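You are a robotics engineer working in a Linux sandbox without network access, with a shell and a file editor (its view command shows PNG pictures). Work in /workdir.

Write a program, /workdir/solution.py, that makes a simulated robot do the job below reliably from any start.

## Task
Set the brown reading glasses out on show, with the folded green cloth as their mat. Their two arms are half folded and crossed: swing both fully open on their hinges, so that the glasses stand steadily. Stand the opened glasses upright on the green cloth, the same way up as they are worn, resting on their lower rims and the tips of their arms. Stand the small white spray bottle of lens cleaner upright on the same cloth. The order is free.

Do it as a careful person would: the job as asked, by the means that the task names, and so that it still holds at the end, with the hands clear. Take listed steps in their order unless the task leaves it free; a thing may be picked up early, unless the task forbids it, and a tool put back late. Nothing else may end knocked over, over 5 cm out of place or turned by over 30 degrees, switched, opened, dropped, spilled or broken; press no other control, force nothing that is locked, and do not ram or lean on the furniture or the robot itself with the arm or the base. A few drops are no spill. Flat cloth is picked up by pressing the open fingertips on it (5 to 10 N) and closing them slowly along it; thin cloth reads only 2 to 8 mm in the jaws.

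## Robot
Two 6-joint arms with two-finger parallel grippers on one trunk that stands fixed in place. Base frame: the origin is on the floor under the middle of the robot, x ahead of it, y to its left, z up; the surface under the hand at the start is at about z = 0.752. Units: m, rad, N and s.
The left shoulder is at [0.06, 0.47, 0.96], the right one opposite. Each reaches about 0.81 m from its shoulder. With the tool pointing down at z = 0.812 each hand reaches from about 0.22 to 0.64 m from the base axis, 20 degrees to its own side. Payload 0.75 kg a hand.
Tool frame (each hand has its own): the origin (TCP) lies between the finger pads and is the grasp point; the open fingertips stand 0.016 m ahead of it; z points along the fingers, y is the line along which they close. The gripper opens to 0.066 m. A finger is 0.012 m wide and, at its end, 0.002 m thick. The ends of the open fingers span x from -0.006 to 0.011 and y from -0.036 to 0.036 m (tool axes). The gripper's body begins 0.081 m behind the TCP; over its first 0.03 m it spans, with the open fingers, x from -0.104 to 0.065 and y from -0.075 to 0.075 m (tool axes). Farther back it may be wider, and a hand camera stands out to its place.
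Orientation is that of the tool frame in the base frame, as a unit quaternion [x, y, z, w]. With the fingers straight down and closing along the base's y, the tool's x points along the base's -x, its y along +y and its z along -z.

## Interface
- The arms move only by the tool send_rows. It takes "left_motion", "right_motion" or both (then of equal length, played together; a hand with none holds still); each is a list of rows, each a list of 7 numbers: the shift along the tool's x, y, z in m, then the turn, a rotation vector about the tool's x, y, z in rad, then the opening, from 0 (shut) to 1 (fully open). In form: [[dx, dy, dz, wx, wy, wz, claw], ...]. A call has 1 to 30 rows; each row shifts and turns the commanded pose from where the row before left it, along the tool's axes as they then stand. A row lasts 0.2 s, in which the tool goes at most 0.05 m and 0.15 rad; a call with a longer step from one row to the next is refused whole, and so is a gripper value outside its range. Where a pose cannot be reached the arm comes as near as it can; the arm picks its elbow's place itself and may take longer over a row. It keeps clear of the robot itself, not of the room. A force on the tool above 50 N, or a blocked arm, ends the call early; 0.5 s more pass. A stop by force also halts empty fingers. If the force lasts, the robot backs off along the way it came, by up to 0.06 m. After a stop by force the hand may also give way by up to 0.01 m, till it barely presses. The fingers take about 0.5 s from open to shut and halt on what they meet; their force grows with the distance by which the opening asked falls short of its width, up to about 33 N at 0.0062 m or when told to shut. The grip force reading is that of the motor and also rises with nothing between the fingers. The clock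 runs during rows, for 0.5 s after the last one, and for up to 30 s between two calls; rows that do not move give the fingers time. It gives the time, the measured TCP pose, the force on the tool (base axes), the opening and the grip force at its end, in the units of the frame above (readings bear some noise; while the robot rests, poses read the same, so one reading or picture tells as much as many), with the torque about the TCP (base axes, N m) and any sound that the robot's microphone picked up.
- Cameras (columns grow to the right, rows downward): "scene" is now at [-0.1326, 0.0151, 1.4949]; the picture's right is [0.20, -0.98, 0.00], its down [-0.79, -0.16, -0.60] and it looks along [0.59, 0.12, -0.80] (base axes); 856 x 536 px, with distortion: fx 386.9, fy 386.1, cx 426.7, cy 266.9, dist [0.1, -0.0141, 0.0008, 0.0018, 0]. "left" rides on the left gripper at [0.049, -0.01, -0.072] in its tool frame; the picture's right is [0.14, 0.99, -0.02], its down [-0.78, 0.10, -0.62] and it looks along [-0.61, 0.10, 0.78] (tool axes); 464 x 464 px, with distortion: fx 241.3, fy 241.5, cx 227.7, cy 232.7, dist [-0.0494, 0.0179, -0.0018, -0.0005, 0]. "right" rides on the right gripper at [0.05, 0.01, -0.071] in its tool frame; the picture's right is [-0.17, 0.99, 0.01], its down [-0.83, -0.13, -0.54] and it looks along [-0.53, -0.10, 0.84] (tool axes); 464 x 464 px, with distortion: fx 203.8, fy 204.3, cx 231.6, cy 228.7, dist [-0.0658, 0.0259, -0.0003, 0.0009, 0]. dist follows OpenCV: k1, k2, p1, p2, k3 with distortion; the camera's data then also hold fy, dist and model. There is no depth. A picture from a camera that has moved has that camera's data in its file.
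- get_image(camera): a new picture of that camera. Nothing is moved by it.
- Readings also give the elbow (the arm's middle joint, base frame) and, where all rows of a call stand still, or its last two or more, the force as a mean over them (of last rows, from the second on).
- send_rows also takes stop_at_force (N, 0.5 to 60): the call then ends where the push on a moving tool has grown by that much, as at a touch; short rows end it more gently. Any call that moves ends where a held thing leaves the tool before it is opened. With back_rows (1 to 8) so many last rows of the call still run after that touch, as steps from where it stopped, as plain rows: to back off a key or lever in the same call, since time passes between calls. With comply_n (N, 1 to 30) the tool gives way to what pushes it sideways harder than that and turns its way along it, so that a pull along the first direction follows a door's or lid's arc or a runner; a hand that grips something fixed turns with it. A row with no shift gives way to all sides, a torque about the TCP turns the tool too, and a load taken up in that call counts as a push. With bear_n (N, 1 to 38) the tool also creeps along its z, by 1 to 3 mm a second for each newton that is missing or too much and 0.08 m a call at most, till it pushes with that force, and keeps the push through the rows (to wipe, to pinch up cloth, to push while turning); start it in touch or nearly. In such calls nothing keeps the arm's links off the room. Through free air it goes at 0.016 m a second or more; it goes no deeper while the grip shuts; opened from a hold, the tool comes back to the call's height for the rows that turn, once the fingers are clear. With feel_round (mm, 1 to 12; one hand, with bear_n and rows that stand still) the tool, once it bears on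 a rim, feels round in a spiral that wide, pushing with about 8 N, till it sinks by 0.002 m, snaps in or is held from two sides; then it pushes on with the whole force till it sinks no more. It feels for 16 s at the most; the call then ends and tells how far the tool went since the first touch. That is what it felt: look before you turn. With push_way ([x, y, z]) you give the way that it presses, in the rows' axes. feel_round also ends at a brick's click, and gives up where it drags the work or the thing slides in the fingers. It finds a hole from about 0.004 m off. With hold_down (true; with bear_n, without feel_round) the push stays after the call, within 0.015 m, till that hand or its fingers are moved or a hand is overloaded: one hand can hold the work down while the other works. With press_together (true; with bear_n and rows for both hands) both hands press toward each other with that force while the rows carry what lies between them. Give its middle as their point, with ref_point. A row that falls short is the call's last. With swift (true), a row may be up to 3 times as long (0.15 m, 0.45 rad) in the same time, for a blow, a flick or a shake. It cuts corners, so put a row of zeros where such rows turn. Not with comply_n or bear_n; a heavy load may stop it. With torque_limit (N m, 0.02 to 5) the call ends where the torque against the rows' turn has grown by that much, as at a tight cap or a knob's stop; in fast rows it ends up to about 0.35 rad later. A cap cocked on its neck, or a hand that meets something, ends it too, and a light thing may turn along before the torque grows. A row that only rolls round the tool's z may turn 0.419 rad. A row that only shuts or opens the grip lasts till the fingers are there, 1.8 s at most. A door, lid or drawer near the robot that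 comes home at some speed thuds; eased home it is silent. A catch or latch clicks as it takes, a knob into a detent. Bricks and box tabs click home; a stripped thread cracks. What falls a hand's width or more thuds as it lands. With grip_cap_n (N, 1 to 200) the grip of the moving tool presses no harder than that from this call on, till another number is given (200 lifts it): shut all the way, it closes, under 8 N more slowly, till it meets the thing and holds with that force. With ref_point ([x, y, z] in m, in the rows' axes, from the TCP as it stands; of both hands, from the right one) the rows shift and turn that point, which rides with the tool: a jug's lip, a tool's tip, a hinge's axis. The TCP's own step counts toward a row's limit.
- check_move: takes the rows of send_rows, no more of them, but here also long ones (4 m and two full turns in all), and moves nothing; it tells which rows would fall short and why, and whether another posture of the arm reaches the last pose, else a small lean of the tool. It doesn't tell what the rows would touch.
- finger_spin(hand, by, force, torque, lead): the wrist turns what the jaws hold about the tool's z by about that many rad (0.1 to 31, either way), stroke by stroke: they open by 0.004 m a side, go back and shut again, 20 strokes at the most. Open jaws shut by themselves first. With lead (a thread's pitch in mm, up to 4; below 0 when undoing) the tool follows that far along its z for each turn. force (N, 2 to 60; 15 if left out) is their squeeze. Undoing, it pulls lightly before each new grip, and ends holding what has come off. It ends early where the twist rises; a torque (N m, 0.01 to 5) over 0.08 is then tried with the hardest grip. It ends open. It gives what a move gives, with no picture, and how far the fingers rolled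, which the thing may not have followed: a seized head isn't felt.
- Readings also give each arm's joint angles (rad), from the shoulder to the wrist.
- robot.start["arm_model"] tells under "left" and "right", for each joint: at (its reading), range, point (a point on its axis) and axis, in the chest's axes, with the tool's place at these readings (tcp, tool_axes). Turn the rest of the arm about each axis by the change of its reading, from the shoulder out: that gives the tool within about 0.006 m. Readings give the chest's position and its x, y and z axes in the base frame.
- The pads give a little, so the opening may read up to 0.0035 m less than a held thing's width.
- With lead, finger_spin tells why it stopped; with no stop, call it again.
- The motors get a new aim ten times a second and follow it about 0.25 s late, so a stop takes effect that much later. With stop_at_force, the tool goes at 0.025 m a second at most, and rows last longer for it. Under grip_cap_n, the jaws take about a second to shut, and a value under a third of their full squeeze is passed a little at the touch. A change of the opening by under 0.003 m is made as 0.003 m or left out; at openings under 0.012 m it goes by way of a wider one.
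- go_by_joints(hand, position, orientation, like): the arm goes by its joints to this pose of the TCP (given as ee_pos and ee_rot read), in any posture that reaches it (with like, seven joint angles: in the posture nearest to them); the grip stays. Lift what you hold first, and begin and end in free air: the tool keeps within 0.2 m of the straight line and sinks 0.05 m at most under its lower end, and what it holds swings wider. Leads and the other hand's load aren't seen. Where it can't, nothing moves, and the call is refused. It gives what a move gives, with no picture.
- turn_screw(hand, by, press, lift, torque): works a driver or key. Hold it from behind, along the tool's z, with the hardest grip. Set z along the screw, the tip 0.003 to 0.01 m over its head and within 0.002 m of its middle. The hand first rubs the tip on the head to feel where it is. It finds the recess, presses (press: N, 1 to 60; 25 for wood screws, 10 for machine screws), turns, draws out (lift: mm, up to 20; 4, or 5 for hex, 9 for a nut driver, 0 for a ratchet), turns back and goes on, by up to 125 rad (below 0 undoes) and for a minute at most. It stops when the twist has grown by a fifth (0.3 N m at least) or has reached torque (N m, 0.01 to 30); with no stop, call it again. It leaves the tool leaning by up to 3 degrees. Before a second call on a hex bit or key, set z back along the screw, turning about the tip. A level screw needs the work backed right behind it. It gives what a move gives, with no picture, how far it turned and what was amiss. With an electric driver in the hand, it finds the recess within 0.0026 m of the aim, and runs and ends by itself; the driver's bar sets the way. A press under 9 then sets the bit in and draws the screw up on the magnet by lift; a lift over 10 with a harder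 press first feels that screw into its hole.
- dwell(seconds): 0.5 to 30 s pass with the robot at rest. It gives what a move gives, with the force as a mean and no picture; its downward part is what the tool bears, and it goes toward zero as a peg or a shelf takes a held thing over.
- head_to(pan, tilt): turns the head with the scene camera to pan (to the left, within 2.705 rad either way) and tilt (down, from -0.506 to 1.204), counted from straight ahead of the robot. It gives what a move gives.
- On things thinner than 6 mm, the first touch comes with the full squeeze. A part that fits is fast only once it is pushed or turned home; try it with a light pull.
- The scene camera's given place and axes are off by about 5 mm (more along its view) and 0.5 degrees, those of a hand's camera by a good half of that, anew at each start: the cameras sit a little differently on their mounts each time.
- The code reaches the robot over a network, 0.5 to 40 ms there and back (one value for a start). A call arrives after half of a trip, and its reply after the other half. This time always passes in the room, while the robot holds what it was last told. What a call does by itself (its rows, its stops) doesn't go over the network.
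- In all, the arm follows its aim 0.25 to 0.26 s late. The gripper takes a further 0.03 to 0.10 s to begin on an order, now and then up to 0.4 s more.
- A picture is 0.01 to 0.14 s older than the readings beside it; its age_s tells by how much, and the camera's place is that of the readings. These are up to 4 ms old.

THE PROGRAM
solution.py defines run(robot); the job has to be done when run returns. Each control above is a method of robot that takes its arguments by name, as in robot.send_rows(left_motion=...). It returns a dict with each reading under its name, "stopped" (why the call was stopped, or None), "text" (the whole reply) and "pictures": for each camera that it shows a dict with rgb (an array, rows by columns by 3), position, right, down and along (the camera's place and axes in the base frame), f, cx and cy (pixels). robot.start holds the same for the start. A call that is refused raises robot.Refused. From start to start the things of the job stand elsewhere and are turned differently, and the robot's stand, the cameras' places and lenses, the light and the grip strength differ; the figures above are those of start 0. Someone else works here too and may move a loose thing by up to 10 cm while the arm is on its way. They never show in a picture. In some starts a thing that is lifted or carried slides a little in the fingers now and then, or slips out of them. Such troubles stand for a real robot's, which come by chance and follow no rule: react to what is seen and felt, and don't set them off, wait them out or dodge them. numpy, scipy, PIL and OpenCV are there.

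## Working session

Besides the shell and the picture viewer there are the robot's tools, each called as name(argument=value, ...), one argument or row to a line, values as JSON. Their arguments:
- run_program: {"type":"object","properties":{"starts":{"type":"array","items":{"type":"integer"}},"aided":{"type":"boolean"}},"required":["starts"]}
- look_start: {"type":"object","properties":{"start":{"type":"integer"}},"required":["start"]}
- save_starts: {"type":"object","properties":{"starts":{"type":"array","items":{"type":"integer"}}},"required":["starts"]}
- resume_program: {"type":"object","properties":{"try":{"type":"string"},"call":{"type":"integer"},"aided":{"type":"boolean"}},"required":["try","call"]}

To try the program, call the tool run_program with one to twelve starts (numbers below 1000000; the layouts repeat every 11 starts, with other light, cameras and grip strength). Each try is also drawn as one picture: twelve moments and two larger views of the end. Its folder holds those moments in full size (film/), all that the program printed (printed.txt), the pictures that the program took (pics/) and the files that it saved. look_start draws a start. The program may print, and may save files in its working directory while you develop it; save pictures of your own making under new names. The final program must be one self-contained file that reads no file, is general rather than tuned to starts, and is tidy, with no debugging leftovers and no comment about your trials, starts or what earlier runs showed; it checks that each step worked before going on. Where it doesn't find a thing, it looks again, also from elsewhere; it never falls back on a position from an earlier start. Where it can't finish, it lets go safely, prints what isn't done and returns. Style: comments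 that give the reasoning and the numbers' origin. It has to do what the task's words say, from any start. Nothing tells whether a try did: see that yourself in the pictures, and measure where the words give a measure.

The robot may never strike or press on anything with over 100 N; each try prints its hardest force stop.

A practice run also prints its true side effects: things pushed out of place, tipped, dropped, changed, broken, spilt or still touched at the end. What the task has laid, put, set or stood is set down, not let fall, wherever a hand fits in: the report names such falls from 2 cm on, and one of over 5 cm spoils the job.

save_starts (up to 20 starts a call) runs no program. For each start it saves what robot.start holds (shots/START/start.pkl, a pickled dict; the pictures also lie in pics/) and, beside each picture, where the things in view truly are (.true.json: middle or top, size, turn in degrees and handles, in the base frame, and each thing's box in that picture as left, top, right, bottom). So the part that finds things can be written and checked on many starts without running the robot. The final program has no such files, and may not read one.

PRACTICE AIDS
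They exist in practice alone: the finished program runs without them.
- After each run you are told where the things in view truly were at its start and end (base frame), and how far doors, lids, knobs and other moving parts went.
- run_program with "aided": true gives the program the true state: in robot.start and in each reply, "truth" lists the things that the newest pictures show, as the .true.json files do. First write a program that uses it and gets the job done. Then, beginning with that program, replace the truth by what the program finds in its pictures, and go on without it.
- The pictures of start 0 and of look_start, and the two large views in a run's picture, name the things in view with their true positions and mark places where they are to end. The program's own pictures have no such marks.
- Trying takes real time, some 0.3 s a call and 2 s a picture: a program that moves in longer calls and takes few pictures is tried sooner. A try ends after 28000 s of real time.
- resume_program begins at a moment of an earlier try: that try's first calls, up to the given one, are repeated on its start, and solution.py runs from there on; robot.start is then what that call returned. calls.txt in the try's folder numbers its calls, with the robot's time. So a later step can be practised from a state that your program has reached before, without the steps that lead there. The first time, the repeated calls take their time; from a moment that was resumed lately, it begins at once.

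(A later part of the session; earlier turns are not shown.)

```bash
cd /workdir && cat dev/p6_job.py | head -c 29000
```

```text
# ---------------------------------------------------------------- finding the things

# Out of the scene camera's way: high, near the own shoulder, fingers down.
PARKED = {"left": np.array([-0.25, -0.35, 1.75, 0, 1.55, 0]), "right": np.array([0.25, -0.35, 1.75, 0, 1.55, 0])}
THINGS = (CLOTH, GLASSES, BOTTLE)
# The distance at which each fills the picture above the fingers, and a slope of sight at which its height shows.
SIGHT = {CLOTH: (0.29, 55 * DEG), GLASSES: (0.24, 55 * DEG), BOTTLE: (0.23, 42 * DEG)}
SEARCH_SIGHT = (0.3, 55 * DEG)


class Lookout:
    """Finds the things with the scene camera, and measures them with the hands' cameras."""

    def __init__(self, arms, planner):
        self.arms, self.belief, self.planner = arms, arms.belief, planner
        self.lost = set(THINGS)

    def travel(self, hand, pose, opening=None):
        self.arms.play(hand, self.planner.swing(hand, pose, max(self.arms.gaps[hand], opening or 0)), opening)

    def park(self, *hands):
        for hand in hands:
            if abs(self.arms.true_joints(hand) - PARKED[hand]).max() > 0.15:
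                self.travel(hand, tool_at(hand, PARKED[hand]))

    def view_of(self, target, shape=None, hands=HANDS, prefer=None, shun=()):
        """A picture of a point, by whichever of these hands has the best view; None if none has any."""
        if len(hands) > 1:
            hands = sorted(hands, key=lambda hand: np.linalg.norm(target - SHOULDER[hand]))
        for hand in hands:
            if len(hands) > 1:
                self.park(OTHER[hand])
            cost, pose = self.planner.viewpoint(hand, target, *SIGHT.get(shape, SEARCH_SIGHT), shape, prefer, shun)
            if np.isfinite(cost):
                self.travel(hand, pose, FULL_GAP)
                return self.arms.picture(hand)
        return None

    def middle(self, shape):
        return apply(self.planner.pose(shape), shape.MIDDLE * self.planner.size(shape))

    def see(self, shape, view, share=0.25):
        """Fit a thing where it is expected, and learn from it if at least this share of it is in plain sight."""
        fit = self.belief.match(shape, view)
        if not fit.is_plain(share) or fit.surprise > 5.5 or (shape in self.lost and fit.likeness < 0.4):
            return None
        self.belief.accept(shape, view, fit)
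        return fit

    def glimpse(self, shape, hand):
        """Whether a hand's camera shows a thing between its own fingers. From so near, nothing can be measured."""
        return self.belief.match(shape, self.arms.picture(hand)).support() > 0.27

    def look(self, shape, hands=HANDS, prefer=None):
        """Measure a thing from close by, from another side if the first picture does not show it."""
        tried = []
        for _ in range(2):
            view = self.view_of(self.middle(shape), shape, hands, prefer, tried)
            if view is None:
                break
            if shape is CLOTH and shape in self.lost:
                self.turn_cloth(view)
            fit = self.see(shape, view, 0.2 if shape.name in self.belief.holder else 0.5)
            if fit and all(fit.share_seen(part) > 0.4 for part in (GLASSES.SIDES if shape is GLASSES else ())):
                return view
            tried.append(self.belief.eye(view)[:3, 3])
        self.lose(shape)

    def lose(self, shape):
        self.lost.add(shape)
        raise Setback(f"the {shape.name}: not where expected")

    def turn_cloth(self, view):
        """From afar the cloth's four sides look alike; settle which is which."""
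        index, merits = self.belief.at["cloth"][3], []
        self.belief.loosen("cloth", [0.002, 0.002, 0, 1.5 * DEG, 0, 0, 0.01])
        for _ in range(4):
            merits.append(self.belief.match(CLOTH, view).support())
            self.belief.x[index] += np.pi / 2
        self.belief.x[index] += np.pi / 2 * np.argmax(merits)

    def footing(self, shape, inside):
        """Height over the desk mat, its uncertainty and that of the tilt, for a thing whose points lie so far inside the cloth."""
        if shape is CLOTH or np.max(inside) < -0.02:
            return (-0.0017 if shape is CLOTH else -0.0005), 0.001, 0.5 * DEG  # the bare wood is 2 mm under the mat
        top = self.belief["cloth"][2] + CLOTH.TOP * self.planner.size(CLOTH) - self.planner.desk
        return (top, 0.002, 3 * DEG) if np.min(inside) > 0 else (top / 2, top / 2, 5 * DEG)

    def rest(self, shape):
        """Tell the filter that a thing rests on the desk or the cloth."""
        state, at = self.belief[shape.name], self.belief.at
        inside = 0 if shape is CLOTH else self.planner.on_cloth(apply(state_pose(state), shape.balls(state)[:, :3]))
        height, give, tilt = self.footing(shape, inside)
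        lying = state[5] > 1
        resting = [height + lying * BOTTLE.RADIUS * state[6], 0, lying * np.pi / 2]
        self.belief.learn_zero(lambda x: x[at[shape.name][[2, 4, 5]]] - resting - [x[at["desk"][0]], 0, 0], [give, tilt, tilt])

    def search(self, shape, view, around=None):
        """Fits of a thing anywhere within reach on the desk, or near a point; the best first."""
        belief, eye = self.belief, self.belief.eye(view)
        step = SEARCH_STEP * (0.4 if shape is BOTTLE else 1)  # the bottle is narrow
        places = np.mgrid[0.2:0.85:step, -0.7:0.8:step, 0:1].reshape(3, -1).T + UP * self.planner.desk
        places = places[np.min([np.linalg.norm(places - SHOULDER[hand], axis=1) for hand in HANDS], axis=0) < REACH]
        height, give, tilt = 0.0, 0.001, 0.01
        if around is not None:
            places = places[np.linalg.norm(places[:, :2] - around[:2], axis=1) < 0.15]
            height, give, _ = self.footing(shape, 0 if shape is CLOTH else self.planner.on_cloth(places))
            tilt = 0.06  # a hand's camera may still be that far off
        like = np.r_[np.zeros(6), shape.EXTRA]
        sizes = np.multiply(shape.SIZES, self.planner.size(CLOTH) if "cloth" in belief else 1)
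        sigma = np.r_[0.008, 0.008, give, 0.1, tilt, tilt, np.array(shape.EXTRA_SIGMA) / 2]
        matcher = Matcher(shape, view, eye, places)
        fits = []
        if shape.name in belief:
            like[6:], sizes = belief[shape.name][6:], [self.planner.size(shape)]
            sigma[6:] = np.maximum(sigma[6:] / 2, belief.sigma(shape.name)[6:])
            for upset in shape.mishaps(like):
                fits += matcher.search(places + UP * (height + upset[2]), upset, sizes, shape.YAWS, sigma, 3)
        fits += matcher.search(places + UP * height, like, sizes, shape.YAWS, sigma, 24)
        return sorted(fits, key=lambda fit: -fit.merit())

    def adopt(self, shape, view, fit):
        """Believe a thing to rest where a search has found it."""
        belief, name = self.belief, shape.name
        if name not in belief:
            belief.reset(name, fit.state, np.ones(len(fit.state)))
            # Desk and things are scaled together, the glasses by some percent more.
            belief.learn_zero(lambda x: x[belief.at[name][6]] / shape.EXTRA[0] - x[belief.at["desk"]] / 0.749,
                              [0.06 if shape is GLASSES else 0.02])
        belief.reset(name, fit.state[:6], [0.1, 0.1, 0.1, 0.3, 0.3, 0.3], slice(6))
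        belief.reset(name, fit.state[7:], 8 * DEG, slice(7, None))
        self.rest(shape)
        belief.accept(shape, view, fit)

    def scene_fits(self, shape, pan):
        """A scene picture, and the best fits in it at three different places."""
        self.park(*HANDS)
        self.arms.turn_head(pan, 0.87)  # this tilt centres the desk
        view, fits = self.arms.picture("scene"), []
        for fit in self.search(shape, view):
            if fit.merit() > 0.4 and all(np.linalg.norm(fit.state[:2] - other.state[:2]) > 0.025 for other in fits):
                fits.append(fit)
        return view, fits[:3]

    def leads(self, shape):
        """Pictures and fits that may show a lost thing, the likeliest first."""
        def from_close(places):
            for place in places:
                place = np.r_[place[:2], self.planner.desk]
                view = self.view_of(place)
                for fit in self.search(shape, view, place)[:1] if view else ():
                    if fit.is_plain(0.4) and fit.likeness > 0.4:
                        yield view, fit

        if shape.name in self.belief:
            yield from from_close([self.middle(shape)])
        for pan in (0.0, 0.4):
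            view, fits = self.scene_fits(shape, pan)
            yield from ((view, fit) for fit in fits)
        yield from from_close([fit.state for fit in fits] + list(grid_of((0.33, 0.53), (0.1, 0.3, 0.5, -0.1, -0.3))))

    def find(self, shape):
        """Follow the leads until a close look bears one out."""
        if shape.name in self.belief:  # what moved the glasses may have moved their arms too
            self.belief.reset(shape.name, self.belief[shape.name][7:], 12 * DEG, slice(7, None))
        for view, fit in self.leads(shape):
            before = self.belief.copy()
            self.adopt(shape, view, fit)
            try:
                self.look(shape)
            except Setback:
                self.belief.restore(before)
                continue
            self.lost.discard(shape)
            if shape is not CLOTH:
                self.planner.found_at.setdefault(shape, self.middle(shape)[:2])
            return True
        return False


# ---------------------------------------------------------------- the job

FULLY_OPEN = 2.5 * DEG  # a fold is measured to about 0.7 degrees
GRIP_FORCE = 15  # N: holds the bridge against a push on an arm, and does not crush frame or bottle
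# Along and about the tool's axes: what a held thing usually yields between two looks, and what if it slides.
CREEP = np.array([0.0015, 0.001, 0.0015, 0.025, 0.05, 0.025])
SLIDE = np.array([0.006, 0.002, 0.006, 0.1, 0.25, 0.1])


class Job:
    def __init__(self, robot):
        self.arms = Arms(robot)
        self.belief = self.arms.belief
        self.planner = Planner(self.arms)
        self.lookout = Lookout(self.arms, self.planner)
        self.spare_yaws = itertools.cycle(np.array([90, 45, 135, 0]) * DEG)  # another each time, lest a dead end repeat

    # ------------------------------------------------------------ how things stand

    def folded_arms(self, limit):
        """The arms that are not yet open. The less folded one lies on top of the other, so it comes first."""
        folds = self.belief["glasses"][7:]
        return [int(i) + 1 for i in np.argsort(folds) if folds[i] > limit]

    def stands_on_cloth(self, shape):
        pose = self.planner.pose(shape)
        return (shape.name not in self.belief.holder and pose[2, 2] > np.cos(8 * DEG)
                and self.planner.margin(shape, pose) > 0)

    def undone(self):
        if self.lookout.lost:
            return [f"the {shape.name} could not be found" for shape in THINGS if shape in self.lookout.lost]
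        checks = ((not self.folded_arms(2 * FULLY_OPEN), "the glasses are not fully open"),
                  (self.stands_on_cloth(GLASSES), "the glasses do not stand on the cloth"),
                  (self.stands_on_cloth(BOTTLE), "the bottle does not stand on the cloth"))
        return [words for done, words in checks if not done]

    def measure_hold(self, shape, hand, prefer=None):
        """See with the free hand's camera how a thing sits in the other hand; gives the picture."""
        self.belief.slip(shape.name, SLIDE / 2)
        return self.lookout.look(shape, [OTHER[hand]], prefer)

    def check_hold(self, shape, hand):
        """The bottle shows in the jaws' opening; the bridge is too thin for that and has to be seen."""
        if not (self.lookout.glimpse(shape, hand) if shape is GLASSES
                else abs(self.arms.gaps[hand] - HELD_GAP[shape] * self.planner.size(shape)) < 0.005):
            self.measure_hold(shape, hand)

    # ------------------------------------------------------------ picking up and setting down

    def pick_up(self, shape, part=None):
        arms, planner, lookout = self.arms, self.planner, self.lookout
        hand, hold = planner.choose_grasp(shape, part)
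        lookout.park(OTHER[hand])
        lookout.look(shape, [hand], prefer=planner.pose(shape) @ hold)
        # Each look on the way in shows whether someone has moved the thing. In doubt, back out and look again.
        standoff = 0.07 if shape is GLASSES else 0.095
        lookout.travel(hand, backed(planner.pose(shape) @ hold, standoff), FULL_GAP)
        for again in (False, True):
            if not lookout.see(shape, arms.picture(hand)):
                lookout.lose(shape)
            arms.straight(hand, backed(planner.pose(shape) @ hold, 0.045), opening=OPEN_GAP[shape])
            arms.straight(hand, planner.pose(shape) @ hold, 0.012, within=0.0015)
            if again or lookout.glimpse(shape, hand):
                break
            arms.straight(hand, backed(arms.true_tool(hand), standoff))
            arms.grip(hand, [FULL_GAP])
        self.clamp(shape, hand)
        arms.follow(hand, planner.lift(shape, hand, planner.hold_of(shape, hand))[1])
        self.check_hold(shape, hand)
        return hand

    def clamp(self, shape, hand):
        """Shut the fingers gently on a thing; the pads centre it and square it up."""
        arms, belief = self.arms, self.belief
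        arms.grip(hand, [*np.linspace(OPEN_GAP[shape], HELD_GAP[shape] + 0.006, 4), 0, 0, 0, 0], grip_cap_n=GRIP_FORCE)
        belief.hand_over(shape.name, arms, hand)
        belief.slip(shape.name, [0.0015, 0.004, 0.0015, 0.15, 0.04, 0.15])
        points, to_tool = shape.PINCHED * self.planner.size(shape), inverse(arms.tools[hand])
        belief.learn_zero(lambda x: apply(to_tool @ state_pose(x[belief.at[shape.name]]), points)[:, 1],
                          [0.0007] * len(points))

    def release(self, shape, hand):
        self.belief.hand_over(shape.name, self.arms, None)
        self.belief.loosen(shape.name, [0.003, 0.003, 0.005, 0.04, 0.05, 0.05])
        self.arms.grip(hand, [self.arms.opening[hand]] * 4, grip_cap_n=1.5)  # let it settle while the pads guide it
        self.arms.grip(hand, np.minimum(self.arms.gaps[hand] + np.array([0.004, 0.008, 0.012, 0.02, 0.03]), FULL_GAP))

    def withdraw(self, hand):
        """Back a low hand out along its fingers."""
        tool = self.arms.true_tool(hand)
        if tool[2, 3] < self.planner.desk + 0.13:
            way = np.array(line(tool, backed(tool, 0.09), 0.015))
            self.arms.follow(hand, way[np.minimum.accumulate(self.arms.room(hand, way)) > -0.15])

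    def put_down(self, shape, hand, goal, bed_in=False):
        arms, tool = self.arms, goal @ self.planner.hold_of(shape, hand)
        above = shifted(tool, UP * max((arms.true_tool(hand) - tool)[2, 3], 0.015))
        arms.straight(hand, above)
        arms.straight(hand, shifted(tool, UP * 0.013), 0.008, within=0.0015)
        if bed_in:
            pressed, tool = shifted(tool, -UP * PRESS_DEPTH), shifted(tool, -UP * BED_DEPTH)
            arms.follow(hand, line(arms.true_tool(hand), pressed, 0.004) + [pressed] * 6 + line(pressed, tool, 0.003))
        arms.straight(hand, tool, 0.004, within=0.0015 if bed_in else None)
        if (arms.true_tool(hand) - tool)[2, 3] > 0.008:
            raise Setback(f"the {shape.name} could not be lowered")
        self.release(shape, hand)
        self.lookout.rest(shape)
        self.withdraw(hand)
        self.lookout.see(CLOTH, self.lookout.look(shape, [hand]), 0.4)

    def set_aside(self, shape, hand):
        """Set a held thing on the bare desk, where it can be taken with a better hold or by the other hand."""
        self.lookout.park(OTHER[hand])
        chart, index = self.planner.to_spare_place(shape, hand, next(self.spare_yaws))
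        self.arms.follow(hand, chart.way_to(index))
        self.measure_hold(shape, hand)
        self.put_down(shape, hand, self.planner.levelled(chart.poses[index], chart.hold, -0.002))

    def stand_on_cloth(self, shape, hand):
        planner, lookout = self.planner, self.lookout
        lookout.park(OTHER[hand])
        cost, chart, index = planner.to_cloth(shape, hand, planner.hold_of(shape, hand), planner.pose(shape))
        if not np.isfinite(cost):
            self.set_aside(shape, hand)
            return
        self.arms.follow(hand, chart.way_to(index))
        lookout.see(CLOTH, self.measure_hold(shape, hand), 0.4) or lookout.look(CLOTH, [OTHER[hand]])
        self.put_down(shape, hand, planner.goals(shape)[0][index], bed_in=shape is BOTTLE)

    # ------------------------------------------------------------ opening the glasses

    def open_arm(self, part, holder, beyond):
        """Swing an arm of the held glasses open with the other hand's shut fingers; False if there is no way to."""
        arms, planner, lookout, pusher = self.arms, self.planner, self.lookout, OTHER[holder]
        cost, chart, index, axes, length = planner.to_push(part, holder, planner.hold_of(GLASSES, holder), planner.pose(GLASSES))
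        if not np.isfinite(cost):
            return False

        def path():
            return planner.pose(GLASSES) @ planner.push_path(part, axes, length, beyond)

        way = chart.way_to(index)
        if ball_gap(arm_balls(holder, way, 0.0), planner.arm_now(pusher)).min() < 0.025:
            lookout.park(pusher)
        arms.follow(holder, way)
        self.measure_hold(GLASSES, holder, prefer=path()[0])
        lookout.travel(pusher, path()[0], 0.0)
        self.belief.slip("glasses", CREEP / 2)
        lookout.see(GLASSES, arms.picture(pusher)) or lookout.lose(GLASSES)
        _, inside, *arc, off, above = path()
        arms.straight(pusher, backed(inside, 0.03), within=0.003)
        arms.straight(pusher, inside, 0.01)
        arms.follow(pusher, [pose for a, b in zip([inside] + arc, arc) for pose in line(a, b, 0.006)])
        arms.straight(pusher, arc[-1], within=0.0015)
        arms.follow(pusher, line(arc[-1], off, 0.006) + line(off, above))
        # The arm may now stand anywhere between its old fold and the stop.
        fold = self.belief["glasses"][6 + part]
        self.belief.reset("glasses", fold / 4, fold / 3 + 3 * DEG, 6 + part)
        self.belief.loosen("glasses", [0] * 7 + [0.04, 0.04])
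        self.measure_hold(GLASSES, holder)
        return True

    def set_out_glasses(self):
        folded = self.folded_arms(FULLY_OPEN)
        holder = self.pick_up(GLASSES, folded[0] if folded else None)
        for part in folded:
            # Past the stop, the pads and the soft wrist give way; push farther only if that was not enough.
            for beyond in (0.006, 0.009):
                if part in self.folded_arms(FULLY_OPEN) and not self.open_arm(part, holder, beyond):
                    break
            if part in self.folded_arms(2 * FULLY_OPEN):
                self.set_aside(GLASSES, holder)
                return
        self.stand_on_cloth(GLASSES, holder)

    # ------------------------------------------------------------ the whole

    def free_hands(self):
        """After a setback: get both hands empty and clear, without letting anything fall."""
        holders = {self.belief.holder[s.name][0]: s for s in THINGS if s.name in self.belief.holder}
        for hand in HANDS:
            if hand not in holders:
                self.withdraw(hand)
        for hand, shape in holders.items():
            try:
                self.lookout.lost.discard(shape)
                self.belief.slip(shape.name, SLIDE)
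                self.measure_hold(shape, hand)
                self.set_aside(shape, hand)
            except Setback:
                self.lookout.lost.add(shape)
                if shape.name in self.belief.holder:
                    self.let_go(shape, hand)

    def let_go(self, shape, hand):
        """Open a hand, first lowering it if anything may still be between its fingers."""
        if self.arms.gaps[hand] > 0.001:
            drop = self.planner.pose(shape)[2, 3] - self.planner.desk - CLOTH.TOP
            self.arms.straight(hand, shifted(self.arms.true_tool(hand), -UP * max(drop, 0)), 0.006)
        self.release(shape, hand)
        self.withdraw(hand)

    def next_step(self):
        """Do the next thing that is not done; True when nothing is left that can be done."""
        for shape in THINGS:
            if shape in self.lookout.lost and not self.lookout.find(shape):
                return True
        if self.folded_arms(2 * FULLY_OPEN) or not self.stands_on_cloth(GLASSES):
            # The glasses need the whole cloth; the bottle then goes between their arms.
            if self.planner.on_cloth(self.lookout.middle(BOTTLE)) > -0.04:
                self.set_aside(BOTTLE, self.pick_up(BOTTLE))
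            else:
                self.set_out_glasses()
        elif not self.stands_on_cloth(BOTTLE):
            self.stand_on_cloth(BOTTLE, self.pick_up(BOTTLE))
        else:
            self.belief.loosen("glasses", np.r_[CREEP, 0, 0.05, 0.05])
            view = self.lookout.look(GLASSES)
            for shape in (CLOTH, BOTTLE):
                self.lookout.see(shape, view, 0.4) or self.lookout.look(shape)
            return not self.undone()
        return False

    def run(self):
        upset = False
        for _ in range(24):
            try:
                if upset:
                    self.free_hands()
                upset = False
                if self.next_step():
                    break
            except Setback as setback:
                print("Setback:", setback)
                upset = True
        try:
            for shape in THINGS:
                if shape.name in self.belief.holder:
                    self.let_go(shape, self.belief.holder[shape.name][0])
            self.free_hands()
            self.lookout.park(*HANDS)
        except Setback as setback:
            print("The hands could not be parked:", setback)
        print("Not done: " + "; ".join(self.undone()) if self.undone() else "Done.")


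def run(robot):
    Job(robot).run()
```

```bash
cd /workdir && cat dev/p3_see.py | head -c 29500
```

```text
# ---------------------------------------------------------------- pictures

PLATFORM_EDGE, PLATFORM_TOP, PLATFORM_UNDERSIDE = 0.18, 0.835, 0.765  # the robot's own plate, as its cameras see it
SEARCH_STEP = 0.011  # about four pixels of the scene camera
FINEST_WIRE = 1.4  # pixels
BINS = 8  # line directions told apart in the evidence maps


def blur(image, sigma):
    return cv2.GaussianBlur(image, (0, 0), sigma)


def slid(image, du, dv):
    """The image as read at an offset of (du, dv) pixels."""
    return cv2.warpAffine(image, np.float32([[1, 0, du], [0, 1, dv]]), image.shape[1::-1],
                          flags=cv2.INTER_LINEAR | cv2.WARP_INVERSE_MAP, borderMode=cv2.BORDER_REPLICATE)


def flanks(image, distance):
    """For each line direction: the image read on either side of the line."""
    for angle in np.arange(BINS) * np.pi / BINS:
        du, dv = -np.sin(angle) * distance, np.cos(angle) * distance
        yield slid(image, du, dv), slid(image, -du, -dv)


def squashed(maps, half):
    """Keep what is line-like, not spot-like, and scale it to 0..1 (0.5 at `half`)."""
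    maps = np.maximum(np.array(maps), 0)
    maps = np.maximum(maps - 0.5 * np.roll(maps, BINS // 2, axis=0), 0)
    return maps / (maps + np.float32(half))


class View:
    """An undistorted picture, with the state of the arms when it was taken."""

    def __init__(self, camera, picture, joints, tools, gaps):
        self.camera, self.joints, self.tools, self.gaps = camera, joints, tools, gaps
        self.focal = np.array([picture["f"], picture.get("fy", picture["f"])])
        self.middle = np.array([picture["cx"], picture["cy"]])
        matrix = np.array([[self.focal[0], 0, self.middle[0]], [0, self.focal[1], self.middle[1]], [0, 0, 1]])
        rgb = np.ascontiguousarray(picture["rgb"])
        self.height, self.width = rgb.shape[:2]
        u, v = cv2.initUndistortRectifyMap(matrix, np.array(picture.get("dist", np.zeros(5)), float), None,
                                           matrix, (self.width, self.height), cv2.CV_32FC1)
        self.rgb = cv2.remap(rgb, u, v, cv2.INTER_CUBIC, borderMode=cv2.BORDER_REPLICATE)
        # In logarithms, brightness and colour cast drop out of differences; 12 tames the grain in the dark.
        self.log = np.log(self.rgb.astype(np.float32) + 12)
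        red, green, blue = blur(self.log, 0.6).transpose(2, 0, 1)
        self.green = green - np.maximum(red, blue)
        self.white = (red + green) / 2  # the desk mat is bluish, so blue is left out
        self.bright = np.percentile(self.white, 95)
        axes = np.column_stack([picture["right"], picture["down"], picture["along"]])
        self.given = pose_of(picture["position"], Rotation.from_matrix(axes).as_matrix())
        self.clear = ((u > 2) & (v > 2) & (u < self.width - 3) & (v < self.height - 3)).astype(np.uint8)
        self.clear[[0, -1]] = self.clear[:, [0, -1]] = 0
        if camera in HANDS:
            self.mount = inverse(tools[camera]) @ self.given
            for corners in finger_corners(gaps[camera]):
                self.blank(apply(inverse(self.mount), corners))

    def pixels(self, points):
        """Pixels of points given in the camera's axes."""
        return points[..., :2] / np.maximum(points[..., 2:], 0.005) * self.focal + self.middle

    def cells(self, pixels):
        """Row and column indices; what is outside the picture falls on its blank border."""
        return (np.clip(pixels[..., 1] + 0.5, 0, self.height - 1).astype(int),
                np.clip(pixels[..., 0] + 0.5, 0, self.width - 1).astype(int))

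    def shows(self, points):
        """Whether points, given in the camera's axes, fall on the clear part of the picture."""
        return self.clear[self.cells(self.pixels(points))] > 0

    def clear_sight(self):
        """The line of sight, in tool axes, that is farthest from the fingers and the picture's edge."""
        rows, columns = np.indices(self.clear.shape)
        rays = unit(np.dstack([(np.dstack([columns, rows]) - self.middle) / self.focal, np.ones(rows.shape)]))
        rays = rays @ self.mount[:3, :3].T
        coarse = rays[::8, ::8].reshape(-1, 3)
        room, _ = cKDTree(rays[self.clear == 0][::5]).query(coarse)
        return coarse[np.argmax(room + 0.5 * coarse[:, 2])]  # rather along the fingers than across them

    def on_level(self, eye, pixels, height):
        """Where the rays of these pixels meet a level plane."""
        rays = np.column_stack([(pixels - self.middle) / self.focal, np.ones(len(pixels))]) @ eye[:3, :3].T
        return eye[:3, 3] + rays * ((height - eye[2, 3]) / np.minimum(rays[:, 2:], -1e-3))

    def blank(self, points):
        cv2.fillConvexPoly(self.clear, cv2.convexHull(self.pixels(points).round().astype(np.int32)), 0)

    def mask_robot(self, eye, true_joints):
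        """Blank out what the robot's plate hides, and any arm that does not carry this camera."""
        for hand in set(HANDS) - {self.camera}:
            tool = tool_at(hand, true_joints[hand])
            for corners in finger_corners(self.gaps[hand]):
                self.blank(apply(inverse(eye) @ tool, corners))
            for *centre, radius in moved_balls(inverse(eye), arm_balls(hand, tool, self.gaps[hand])[FINGER_BALLS:]):
                if centre[2] > radius:
                    cv2.circle(self.clear, tuple(int(c) for c in self.pixels(np.array(centre))),
                               int(radius / centre[2] * self.focal[0]), 0, -1)
        if eye[2, 3] > PLATFORM_TOP:
            grid = np.indices((self.width, self.height)).T.reshape(-1, 2)
            hidden = self.on_level(eye, grid, PLATFORM_TOP)[:, 0] < PLATFORM_EDGE + 0.005
            self.clear[hidden.reshape(self.clear.shape)] = 0


# ---------------------------------------------------------------- the things' shapes
# A thing's state is x, y, z of its foot, yaw, pitch, roll, size, and for the glasses the
# two fold angles. Outlines are in the thing's own axes and were triangulated from hand
# camera pictures. Each gives points, their tangents and the number of their part.

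def strokes(*curves):
    """Join polylines, each given with its part's number, into one outline."""
    return (np.vstack([c for c, _ in curves]), np.vstack([unit(np.gradient(c, axis=0)) for c, _ in curves]),
            np.concatenate([np.full(len(c), part) for c, part in curves]))


def state_pose(state):
    return pose_of(state[:3], rot_z(state[3]) @ rot_y(state[4]) @ rot_x(state[5]))


def pose_state(pose, near):
    """Place and angles of a pose, each angle within half a turn of those of the state `near`."""
    m = pose[:3, :3]
    angles = np.array([np.arctan2(m[1, 0], m[0, 0]), -np.arcsin(np.clip(m[2, 0], -1, 1)),
                       np.arctan2(m[2, 1], m[2, 2])])
    return np.r_[pose[:3, 3], near[3:6] + wrap(angles - near[3:6])]


class Shape:
    """SIZES and YAWS set the grid of a search; EXTRA is the usual size (and folds) of the thing.

    FEET are the discs (x, y, z, radius) on which it is to stand in the end, and PINCHED
    are points that come to lie midway between the pads when it is gripped."""
    WIRE = 0.0  # the breadth of the outline itself

    def likeness(self, view, eye, state):
        """How well (0..1) the colours within the outline suit the thing."""
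        return 1.0

    def shortlist(self, view, eye, states, slack):
        """Those of many states, each good to `slack` pixels, that are worth a closer look."""
        return states

    @staticmethod
    def colours(view, eye, state, points, image):
        """The image's values at those of the thing's points that are in sight."""
        cells = view.cells(view.pixels(apply(inverse(eye) @ state_pose(state), points * state[6])))
        seen = view.clear[cells] > 0
        return image[cells][seen] if seen.any() else 0 * image[cells]

    def outline_from(self, eye, state):
        return self.outline(apply(inverse(state_pose(state)), eye[:3, 3]) / state[6])

    def mishaps(self, state):
        """Other states in which a knock or a fall may leave the thing."""
        return []

    def bent(self, states, points, parts):
        return points[None]

    def placed(self, states, points, parts):
        """Outline points in the base frame, for each of many states."""
        turns = Rotation.from_euler("ZYX", states[:, 3:6]).as_matrix() * states[:, 6, None, None]
        return self.bent(states, points, parts) @ turns.transpose(0, 2, 1) + states[:, None, :3]


class Glasses(Shape):
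    """The unit is the distance of the hinges; x runs to the left hinge, y back along the arms.

    Parts: 0 the front, 1 the left arm, 2 the right arm. A fold of 0 is fully open."""
    name = "glasses"
    HINGE = np.array([0.5, -0.3, 0.231])
    BRIDGE = np.array([0.0, -0.378, 0.235])
    MIDDLE = np.array([0.0, 0.1, 0.15])
    PINCHED = BRIDGE + [[0.1, 0, 0], [-0.1, 0, 0], [0, 0, -0.12]]
    FEET = np.array([[0.27, -0.365, 0, 0], [-0.27, -0.365, 0, 0], [0.472, 0.69, 0, 0], [-0.472, 0.69, 0, 0]])
    SIDES = {1: 1, 2: -1}
    WIRE = 0.003
    SIZES, YAWS = (0.121, 0.131, 0.141), 36
    EXTRA, EXTRA_SIGMA = [0.131, 38 * DEG, 38 * DEG], [0.012, 5 * DEG, 5 * DEG]
    # Along an arm from its hinge: length, inward curve and drop.
    ARM = np.array([[0, -0.002, 0.003], [0.42, -0.001, 0.024], [0.65, 0.004, 0.037], [0.73, 0.008, 0.047],
                    [0.8, 0.013, 0.07], [0.86, 0.019, 0.106], [0.92, 0.024, 0.151], [0.99, 0.029, 0.211]])

    def arm_points(self, part, lengths):
        """Points of an open arm at these lengths from its hinge."""
        inward, drop = (np.interp(lengths, self.ARM[:, 0], self.ARM[:, k]) for k in (1, 2))
        return (self.HINGE + np.column_stack([-inward, lengths, -drop])) * [self.SIDES[part], 1, 1]

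    def outline(self, eye=None):
        t = np.linspace(0, 2 * np.pi, 28, endpoint=False)
        r = 1 - 0.021 * np.sin(2 * t) - 0.005 * np.cos(3 * t) + 0.043 * np.sin(3 * t) - 0.011 * np.cos(4 * t)
        x, z = 0.199 * r * np.cos(t), 0.157 * r * np.sin(t)
        rim = np.column_stack([0.272 + x, -0.363 + 0.092 * x + 0.024 * z, 0.165 + z])
        u = np.linspace(-1, 1, 4)
        bridge = np.column_stack([0.05 * u, -0.387 + 0.006 * u * u, 0.236 - 0.013 * u * u])
        lengths = np.linspace(0.04, 0.98, 30)
        return strokes((rim, 0), (rim * [-1, 1, 1], 0), (bridge, 0),
                       (self.arm_points(1, lengths), 1), (self.arm_points(2, lengths), 2))

    def balls(self, state):
        points, _, parts = (a[::4] for a in self.outline())
        return np.column_stack([self.bent(state[None], points, parts)[0] * state[6], np.full(len(points), 0.005)])

    def mishaps(self, state):
        return [np.r_[state[:7], folds] for folds in itertools.product(np.array([5, 35, 65]) * DEG, repeat=2)]

    def likeness(self, view, eye, state):
        """The hinges stop at 0; and folded flat, the outline would fit any bundle of stripes."""
        return float(np.all((state[7:] > -10 * DEG) & (state[7:] < 88 * DEG)) and state[7:].sum() < 150 * DEG)

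    def bent(self, states, points, parts):
        side = np.array([0, 1, -1])[parts]
        angle = np.column_stack([np.zeros(len(states)), states[:, 7], -states[:, 8]])
        cos, sin = np.cos(angle)[:, parts], np.sin(angle)[:, parts]
        x, y = points[:, 0] - side * self.HINGE[0], points[:, 1] - self.HINGE[1]
        return np.stack([cos * x - sin * y + side * self.HINGE[0], sin * x + cos * y + self.HINGE[1],
                         np.broadcast_to(points[:, 2], cos.shape)], axis=-1)

    def evidence(self, view, width):
        """Thin lines that are browner than both their sides."""
        log = blur(view.log, 0.55 + 0.17 * width)

        def ridges(image):
            return np.array([image - (a + b) / 2 - 0.35 * abs(a - b) for a, b in flanks(image, 1.3 + width)])

        if view.camera == "scene":  # from afar the wire shows little colour, so its darkness has to count
            return squashed(ridges(log[..., 0] - 1.15 * log[..., 1]), 0.08)
        # Being darker than mat and cloth, or lighter than the wood, only backs up the colour.
        brown, light = np.maximum(ridges(log @ np.float32([1, -0.6, -0.4])), 0), log.mean(axis=2)
        return squashed(brown + np.clip(np.maximum(ridges(light), ridges(-light)), 0, 3 * brown), 0.2)


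class Bottle(Shape):
    """Round about z, in m at size 1. Parts: 0 and 1 the two sides, 2 the ends."""
    name = "bottle"
    # Height and radius up the body and shoulder, the pump's collar and the cap.
    PROFILES = ([(0.004, 0.016), (0.056, 0.016), (0.062, 0.0148), (0.067, 0.012)],
                [(0.074, 0.0117), (0.084, 0.0117)], [(0.09, 0.0092), (0.108, 0.0088)])
    RADIUS, HEIGHT = 0.016, 0.11
    MIDDLE, FEET = UP * 0.05, np.array([[0, 0, 0, RADIUS]])
    PINCHED = np.outer([0, 0.09], UP)
    SIZES, YAWS, EXTRA, EXTRA_SIGMA = (1.0,), 1, [1.0], [0.05]

    def balls(self, state):
        return np.array([[0, 0, z, r] for z, r in ((0.014, 0.018), (0.035, 0.018), (0.056, 0.018),
                                                   (0.08, 0.014), (0.101, 0.012))]) * state[6]

    def mishaps(self, state):
        return [state + [0, 0, self.RADIUS * state[6], yaw, 0, np.pi / 2, 0] for yaw in np.arange(0, 360, 15) * DEG]

    def outline(self, eye):
        toward = heading(eye)
        curves = []
        for part, side in enumerate((1, -1)):
            for profile in map(np.array, self.PROFILES):
                z = np.linspace(profile[0, 0], profile[-1, 0], int(np.ptp(profile[:, 0]) / 0.003) + 1)
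                r = np.interp(z, *profile.T)
                # The angle round the axis at which the line of sight grazes the surface.
                graze = (r + np.gradient(r, z) * (eye[2] - z)) / np.hypot(eye[0], eye[1])
                keep = abs(graze) < 0.7
                angle = toward + side * np.arccos(np.clip(graze, -1, 1))
                if keep.sum() > 1:
                    curves.append((np.column_stack([r * np.cos(angle), r * np.sin(angle), z])[keep], part))
        for z, r, facing, count in ((0.0012, 0.0152, eye[2] < 0, 10), (0.1095, 0.0084, eye[2] > self.HEIGHT, 7)):
            angle = toward + np.pi * facing + np.linspace(-1.2, 1.2, count)
            curves.append((np.column_stack([r * np.cos(angle), r * np.sin(angle), np.full(count, z)]), 2))
        return strokes(*curves)

    def shortlist(self, view, eye, states, slack):
        """The cap is light even in shadow, and lighter than its surroundings."""
        glint = np.minimum(view.white - view.bright + 0.35, view.white - blur(view.white, 6 * slack) - 0.2)
        glint = cv2.dilate(glint, np.ones((2 * slack + 1,) * 2, np.uint8))
        cells = view.cells(view.pixels(apply(inverse(eye), self.placed(states, UP[None] * self.HEIGHT, None)[:, 0])))
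        return states[(glint[cells] > 0) | (view.clear[cells] == 0)]

    def likeness(self, view, eye, state):
        """Light, smooth inside, rather lighter than both its sides, and lightest on top, where the lamps shine on it."""
        toward = heading(apply(inverse(state_pose(state)), eye[:3, 3]))
        across = np.array([-np.sin(toward), np.cos(toward), 0])
        heights = np.r_[np.linspace(0.008, 0.056, 10), 0.078, 0.094, 0.1, 0.105]
        radii = np.interp(heights, *np.vstack(self.PROFILES).T)

        def whiteness(offsets):
            return self.colours(view, eye, state, np.outer(heights, UP) + np.outer(offsets, across), view.white)

        inside = np.concatenate([whiteness(share * radii) for share in (-0.45, 0, 0.45)])
        level = np.median(inside)
        stands_out = min(np.clip((level - whiteness(side * (radii + 0.006))) / 0.15, -1, 1).mean() for side in (1, -1))
        top = self.colours(view, eye, state, grid_of((-0.004, 0, 0.004), (-0.004, 0, 0.004), [0.109]), view.white).max()
        telling = 0 < top < np.log(255) and abs(state[5]) < 1  # in sight, not burnt out, and facing up
        return (np.clip(2 - (view.bright - level) / 0.4, 0, 1) * np.clip(1.5 - np.abs(inside - level).mean() / 0.25, 0, 1)
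                * (0.75 + 0.25 * stands_out) * (np.clip((top - level) / 0.2, 0, 1) if telling else 0.8))

    def evidence(self, view, width):
        """Edges of brightness or tint: in shadow the bottle is no lighter than the desk mat."""
        light = blur(view.log.mean(axis=2), 0.8)
        tint = blur(view.log[..., 2] - view.log[..., :2].mean(axis=2), 1.2)
        return squashed([np.hypot(a - b, 1.5 * (c - d))
                         for (a, b), (c, d) in zip(flanks(light, 1.0), flanks(tint, 1.3))], 0.06)


class Cloth(Shape):
    """In m at size 1, with y along its longer side. All of its outline is part 0."""
    name = "cloth"
    CORNERS = np.array([[-79, 82, 8], [75.5, 82.5, 11], [80, -61, 12], [60, -85, 7], [-79.5, -72, 10],
                        [-79, 78, 1], [74, 76, 1], [75, -66, 1], [-79, -66, 1]]) / 1000
    TOP_LAYER = np.array([[-78, 80], [75, 81], [78, -62], [-78, -69]]) / 1000  # the lower layers stick out
    TOP, MIDDLE = 0.0135, UP * 0.01
    SIZES, YAWS, EXTRA, EXTRA_SIGMA = (0.85, 1.0, 1.15), 24, [1.0], [0.1]

    def outline(self, eye):
        shadow = (self.CORNERS[:, :2] - eye[:2]) / (eye[2] - self.CORNERS[:, 2:])
        hull = self.CORNERS[cv2.convexHull(shadow.astype(np.float32), returnPoints=False).ravel()]
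        return strokes(*[(a + (b - a) * np.linspace(0.06, 0.94, 20)[:, None], 0)
                         for a, b in zip(hull, np.roll(hull, 1, axis=0)) if np.linalg.norm(b - a) > 0.06])

    def likeness(self, view, eye, state):
        inside = np.mgrid[-0.06:0.061:0.02, -0.06:0.061:0.02, 0.01:0.011].reshape(3, -1).T
        return float(np.median(self.colours(view, eye, state, inside, view.green)) > 0.15)

    def evidence(self, view, width):
        rgb = blur(view.rgb.astype(np.float32), 0.8)
        green = np.clip((rgb[..., 1] - np.maximum(rgb[..., 0], rgb[..., 2])), -5, None)
        return squashed([abs(a - b) for a, b in flanks(green, 1.5)], 8)


GLASSES, BOTTLE, CLOTH = Glasses(), Bottle(), Cloth()


# ---------------------------------------------------------------- fitting a shape to a picture

class Fit:
    """A state that explains a picture, and how well it does."""

    def __init__(self, state, free, information, surprise, parts, seen, strength):
        self.state, self.free, self.information = state, free, information
        self.parts, self.seen, self.strength = parts, seen, strength
        self.likeness = 1.0
        self.surprise = surprise  # standard deviations from what was expected

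    def share_seen(self, part=None):
        return self.seen.mean() if part is None else self.seen[self.parts == part].mean()

    def support(self, part=None):
        """Mean evidence (0..1) on the visible outline."""
        chosen = self.seen if part is None else self.seen & (self.parts == part)
        return self.strength[chosen].sum() / (chosen.sum() + 2)

    def is_plain(self, share):
        """Whether this share of the outline is in sight and has evidence, on neither side lacking it."""
        return (self.share_seen() > share and self.support() > 0.38
                and all(self.support(part) > 0.25 for part in (1, 2) if self.seen[self.parts == part].sum() > 15))

    def merit(self):
        """For ranking rivals: how much of the whole outline has clear evidence."""
        return self.likeness * np.where(self.seen, np.minimum(self.strength / 0.55, 1), 0.4).mean()


class Matcher:
    """Lays the outline of one shape on one picture, as seen from the camera pose `eye`."""

    def __init__(self, shape, view, eye, points):
        """`points` are about where the outline will lie; they tell which breadths of wire to expect."""
        self.shape, self.view, self.eye = shape, view, eye
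        points = apply(inverse(eye), points)
        octaves = self.octaves(points[view.shows(points)])
        self.finest, self.broadest = np.percentile(octaves, [10, 95]).round().astype(int) if len(octaves) else (0, 0)
        self.maps = np.array([shape.evidence(view, FINEST_WIRE * 2 ** octave) * view.clear
                              for octave in range(self.finest, self.broadest + 1)])
        self.softened = {}
        self.random = np.random.default_rng(0)

    def octaves(self, points):
        """How often the finest breadth has to be doubled to match a wire at these points in the camera's axes."""
        breadth = self.shape.WIRE * self.view.focal[0] / np.maximum(points[..., 2], 0.02)
        return np.log2(np.maximum(breadth / FINEST_WIRE, 1))

    def soft(self, level):
        """Evidence spread by `level` pixels, less its surroundings so that clutter earns nothing."""
        if level not in self.softened:
            disc = cv2.getStructuringElement(cv2.MORPH_ELLIPSE, (2 * int(0.6 * level) + 1,) * 2)
            spread = [np.array([blur(cv2.dilate(m * m, disc), 0.6 * level) for m in maps]) for maps in self.maps]
            self.softened[level] = np.array([maps - 0.7 * blur(maps.mean(axis=0), 2 + level)
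                                             for maps in spread]) * self.view.clear
        return self.softened[level]

    def outline(self, state, every=1):
        return tuple(a[::every] for a in self.shape.outline_from(self.eye, state))

    def drawn(self, states, outline):
        """For each of many states: the outline's pixels, its directions, and which evidence maps apply there."""
        points, tangents, parts = outline
        both = self.shape.placed(states, np.vstack([points, points + 1e-3 * tangents]), np.tile(parts, 2))
        points, ahead = np.split(apply(inverse(self.eye), both), 2, axis=1)
        pixels = self.view.pixels(points)
        directions = self.view.pixels(ahead) - pixels
        bins = np.rint(np.arctan2(directions[..., 1], directions[..., 0]) * BINS / np.pi).astype(int) % BINS
        octaves = np.clip(np.rint(self.octaves(points)), self.finest, self.broadest).astype(int)
        return pixels, directions, octaves - self.finest, bins

    def scores(self, states, outline, level):
        scores = []
        for batch in np.array_split(states, len(states) // 3000 + 1):
            pixels, _, octaves, bins = self.drawn(batch, outline)
            scores.append(self.soft(level)[(octaves, bins, *self.view.cells(pixels))].mean(axis=1))
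        return np.concatenate(scores)

    def slopes(self, state, outline):
        """The outline's derivatives by the state, in grains: pixels, or more where a wire looks broad."""
        pixels, _, octaves, _ = self.drawn(state + 1e-5 * np.eye(len(state) + 1, len(state), -1), outline)
        grains = np.maximum(1, FINEST_WIRE * 2 ** (self.finest + octaves[0]) / 4.5)
        return (pixels[1:] - pixels[0]).transpose(1, 2, 0) / 1e-5 / grains[:, None, None], grains

    def climb(self, mean, cov, crowd):
        """The best state within the expected scatter: keep the best guesses and scatter them ever less."""
        outline = self.outline(mean, every=2)
        in_sight = self.view.clear[self.view.cells(self.drawn(mean[None], outline)[0][0])] > 0
        slopes = self.slopes(mean, outline)[0][in_sight]
        metric = np.einsum("pik,pil->kl", slopes, slopes) / (len(slopes) + 1)
        scatter = np.sqrt(np.trace(metric @ cov))  # in pixels
        states = mean + self.draw(1.5 * cov, crowd)
        states[0] = mean
        for level in [n for n in (8, 5, 5, 3, 3, 2, 2, 1) if n <= max(3, scatter / 2)]:
            best = states[np.argsort(-self.scores(states, outline, level))[:crowd // 80]]
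            step = np.linalg.inv(np.linalg.inv(cov) * 4 + metric * 8 / level ** 2)
            states = np.vstack([best, np.repeat(best, 20, axis=0) + self.draw(step, 20 * len(best))])
        return best[0]

    def draw(self, cov, count):
        return self.random.standard_normal((count, len(cov))) @ np.linalg.cholesky(cov).T

    def peaks(self, state, outline, grains, reach):
        """At each point of the outline: its pixel and normal, and the offset and strength of the best evidence."""
        pixels, directions, octaves, bins = (a[0] for a in self.drawn(state[None], outline))
        normals = unit(directions)[:, ::-1] * [-1, 1]
        steps = np.arange(-reach, reach + 0.01, 0.25)
        grid = (pixels[:, None] + (normals * grains[:, None])[:, None] * steps[:, None]).astype(np.float32)
        profiles = np.array([[cv2.remap(m, grid, None, cv2.INTER_CUBIC) for m in maps] for maps in self.maps])
        profiles = profiles[octaves, bins, np.arange(len(pixels))]
        best = (profiles * np.exp(-0.2 * (steps / reach) ** 4)).argmax(axis=1)
        inner = (best > 0) & (best < len(steps) - 1)
        return pixels, normals, steps[best], np.maximum(profiles[np.arange(len(best)), best], 0) * inner

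    def refine(self, state, mean, cov):
        """Robust least squares on the distances across the outline, held by the expectation."""
        prior = np.linalg.inv(cov)
        clear = cv2.erode(self.view.clear, np.ones((5, 5), np.uint8))
        for reach in (4, 3, 3, 2.5, 2.5, 2.5):
            outline = self.outline(state)
            slopes, grains = self.slopes(state, outline)
            pixels, normals, offsets, strength = self.peaks(state, outline, grains, reach)
            seen = clear[self.view.cells(pixels)] > 0
            near = 1 / (1 + (offsets / (0.4 * reach)) ** 2)
            # Neighbouring points err together, so each counts as if it were only good to 1.3 pixels.
            weights = seen * near * np.minimum(strength / 0.6, 1) ** 2 / 1.3 ** 2
            across = np.einsum("pi,pik->pk", normals, slopes)
            information = across.T @ (weights[:, None] * across)
            free = information @ state + across.T @ (weights * offsets)
            state = np.linalg.solve(information + prior, free + prior @ mean)
        surprise = np.sqrt((state - mean) @ prior @ (state - mean))
        return Fit(state, free, information, surprise, outline[2], seen, strength * np.exp(-(offsets / 1.5) ** 4))

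    def fit(self, mean, cov, crowd=2500, spreads=(0.02, 0.2, 1)):
        """The best of the fits begun near the expectation and far from it; a far one has to be clearly better."""
        fits = [self.refine(self.climb(mean, cov * spread, crowd), mean, cov) for spread in spreads]
        fit = max(fits, key=lambda fit: fit.merit() - 0.006 * fit.surprise ** 2)
        fit.likeness = self.shape.likeness(self.view, self.eye, fit.state)
        return fit

    def search(self, places, like, sizes, yaws, sigma, count):
        """Try the state `like` at all these places, sizes and yaws, and fit the best `count` of them."""
        places = places[self.view.shows(apply(inverse(self.eye), places))]
        if len(places) == 0:
            return []
        states = np.tile(like, (len(places), len(sizes), yaws, 1))
        states[..., :3] = places[:, None, None]
        # Yaws count from the way to the camera, so that one outline serves for a round thing.
        states[..., 3] += heading((self.eye[:3, 3] - places).T)[:, None, None] + np.arange(yaws) * 2 * np.pi / yaws
        states[..., 6] = np.array(sizes)[:, None]
        outline = self.outline(states[len(states) // 2, 0, 0])
        states = states.reshape(-1, len(like))
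        pixels_per_m = self.view.focal[0] / np.linalg.norm(places.mean(axis=0) - self.eye[:3, 3])
        level = int(np.clip(round(0.7 * SEARCH_STEP * pixels_per_m), 2, 8))
        states = self.shape.shortlist(self.view, self.eye, states, level)
        if len(states) == 0:
            return []
        for every, keep in ((max(len(outline[0]) // 13, 1), 800 * count), (2, 60 * count)):
            if len(states) > keep:
                states = states[np.argsort(-self.scores(states, [a[::every] for a in outline], level))[:keep]]
        states = states[np.argsort(-self.scores(states, outline, level))]
        fits = []
        while len(states) and len(fits) < count:
            if self.shape.likeness(self.view, self.eye, states[0]) > 0.4:
                fits.append(self.fit(states[0], np.diag(np.square(sigma)), 800, [1]))
                states = states[(np.linalg.norm(states[:, :2] - states[0, :2], axis=1) > 0.02)
                                | (abs(wrap(states[:, 3] - states[0, 3])) > 0.3)]
            else:
                states = states[1:]
        return fits


# ---------------------------------------------------------------- what the robot believes

class Belief:
    """One Kalman filter over the things, the desk's height and the robot's own errors.

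    The joints' true angles differ from their readings by offsets and by sag, and the cameras
    sit a little off their given places. Every outline that is fitted tells about all of these,
    so the arms calibrate themselves as they look. A held thing is kept relative to its hand."""

    def __init__(self, joints=None):
        self.x, self.cov, self.at = np.zeros(0), np.zeros((0, 0)), {}
        self.holder = {}
        self.reset("desk", [0.75], [0.05])  # about 0.752, give or take 8 percent
        self.reset("view", np.zeros(6), np.ones(6))
        self.reset("scene camera", np.zeros(6), [0.004, 0.004, 0.008] + [0.45 * DEG] * 3)
        for hand in HANDS:
            self.reset(hand, np.zeros(9), np.array([1.2, 1.5, 2, 3, 3, 3, 0.7, 0.7, 0.7]) * DEG)
            self.reset(hand + " camera", np.zeros(6), [0.002, 0.002, 0.003] + [0.3 * DEG] * 3)
        for hand, q in (joints or {}).items():
            # The fingertips lie degrees but only millimetres from their reading: the offsets largely canc
```

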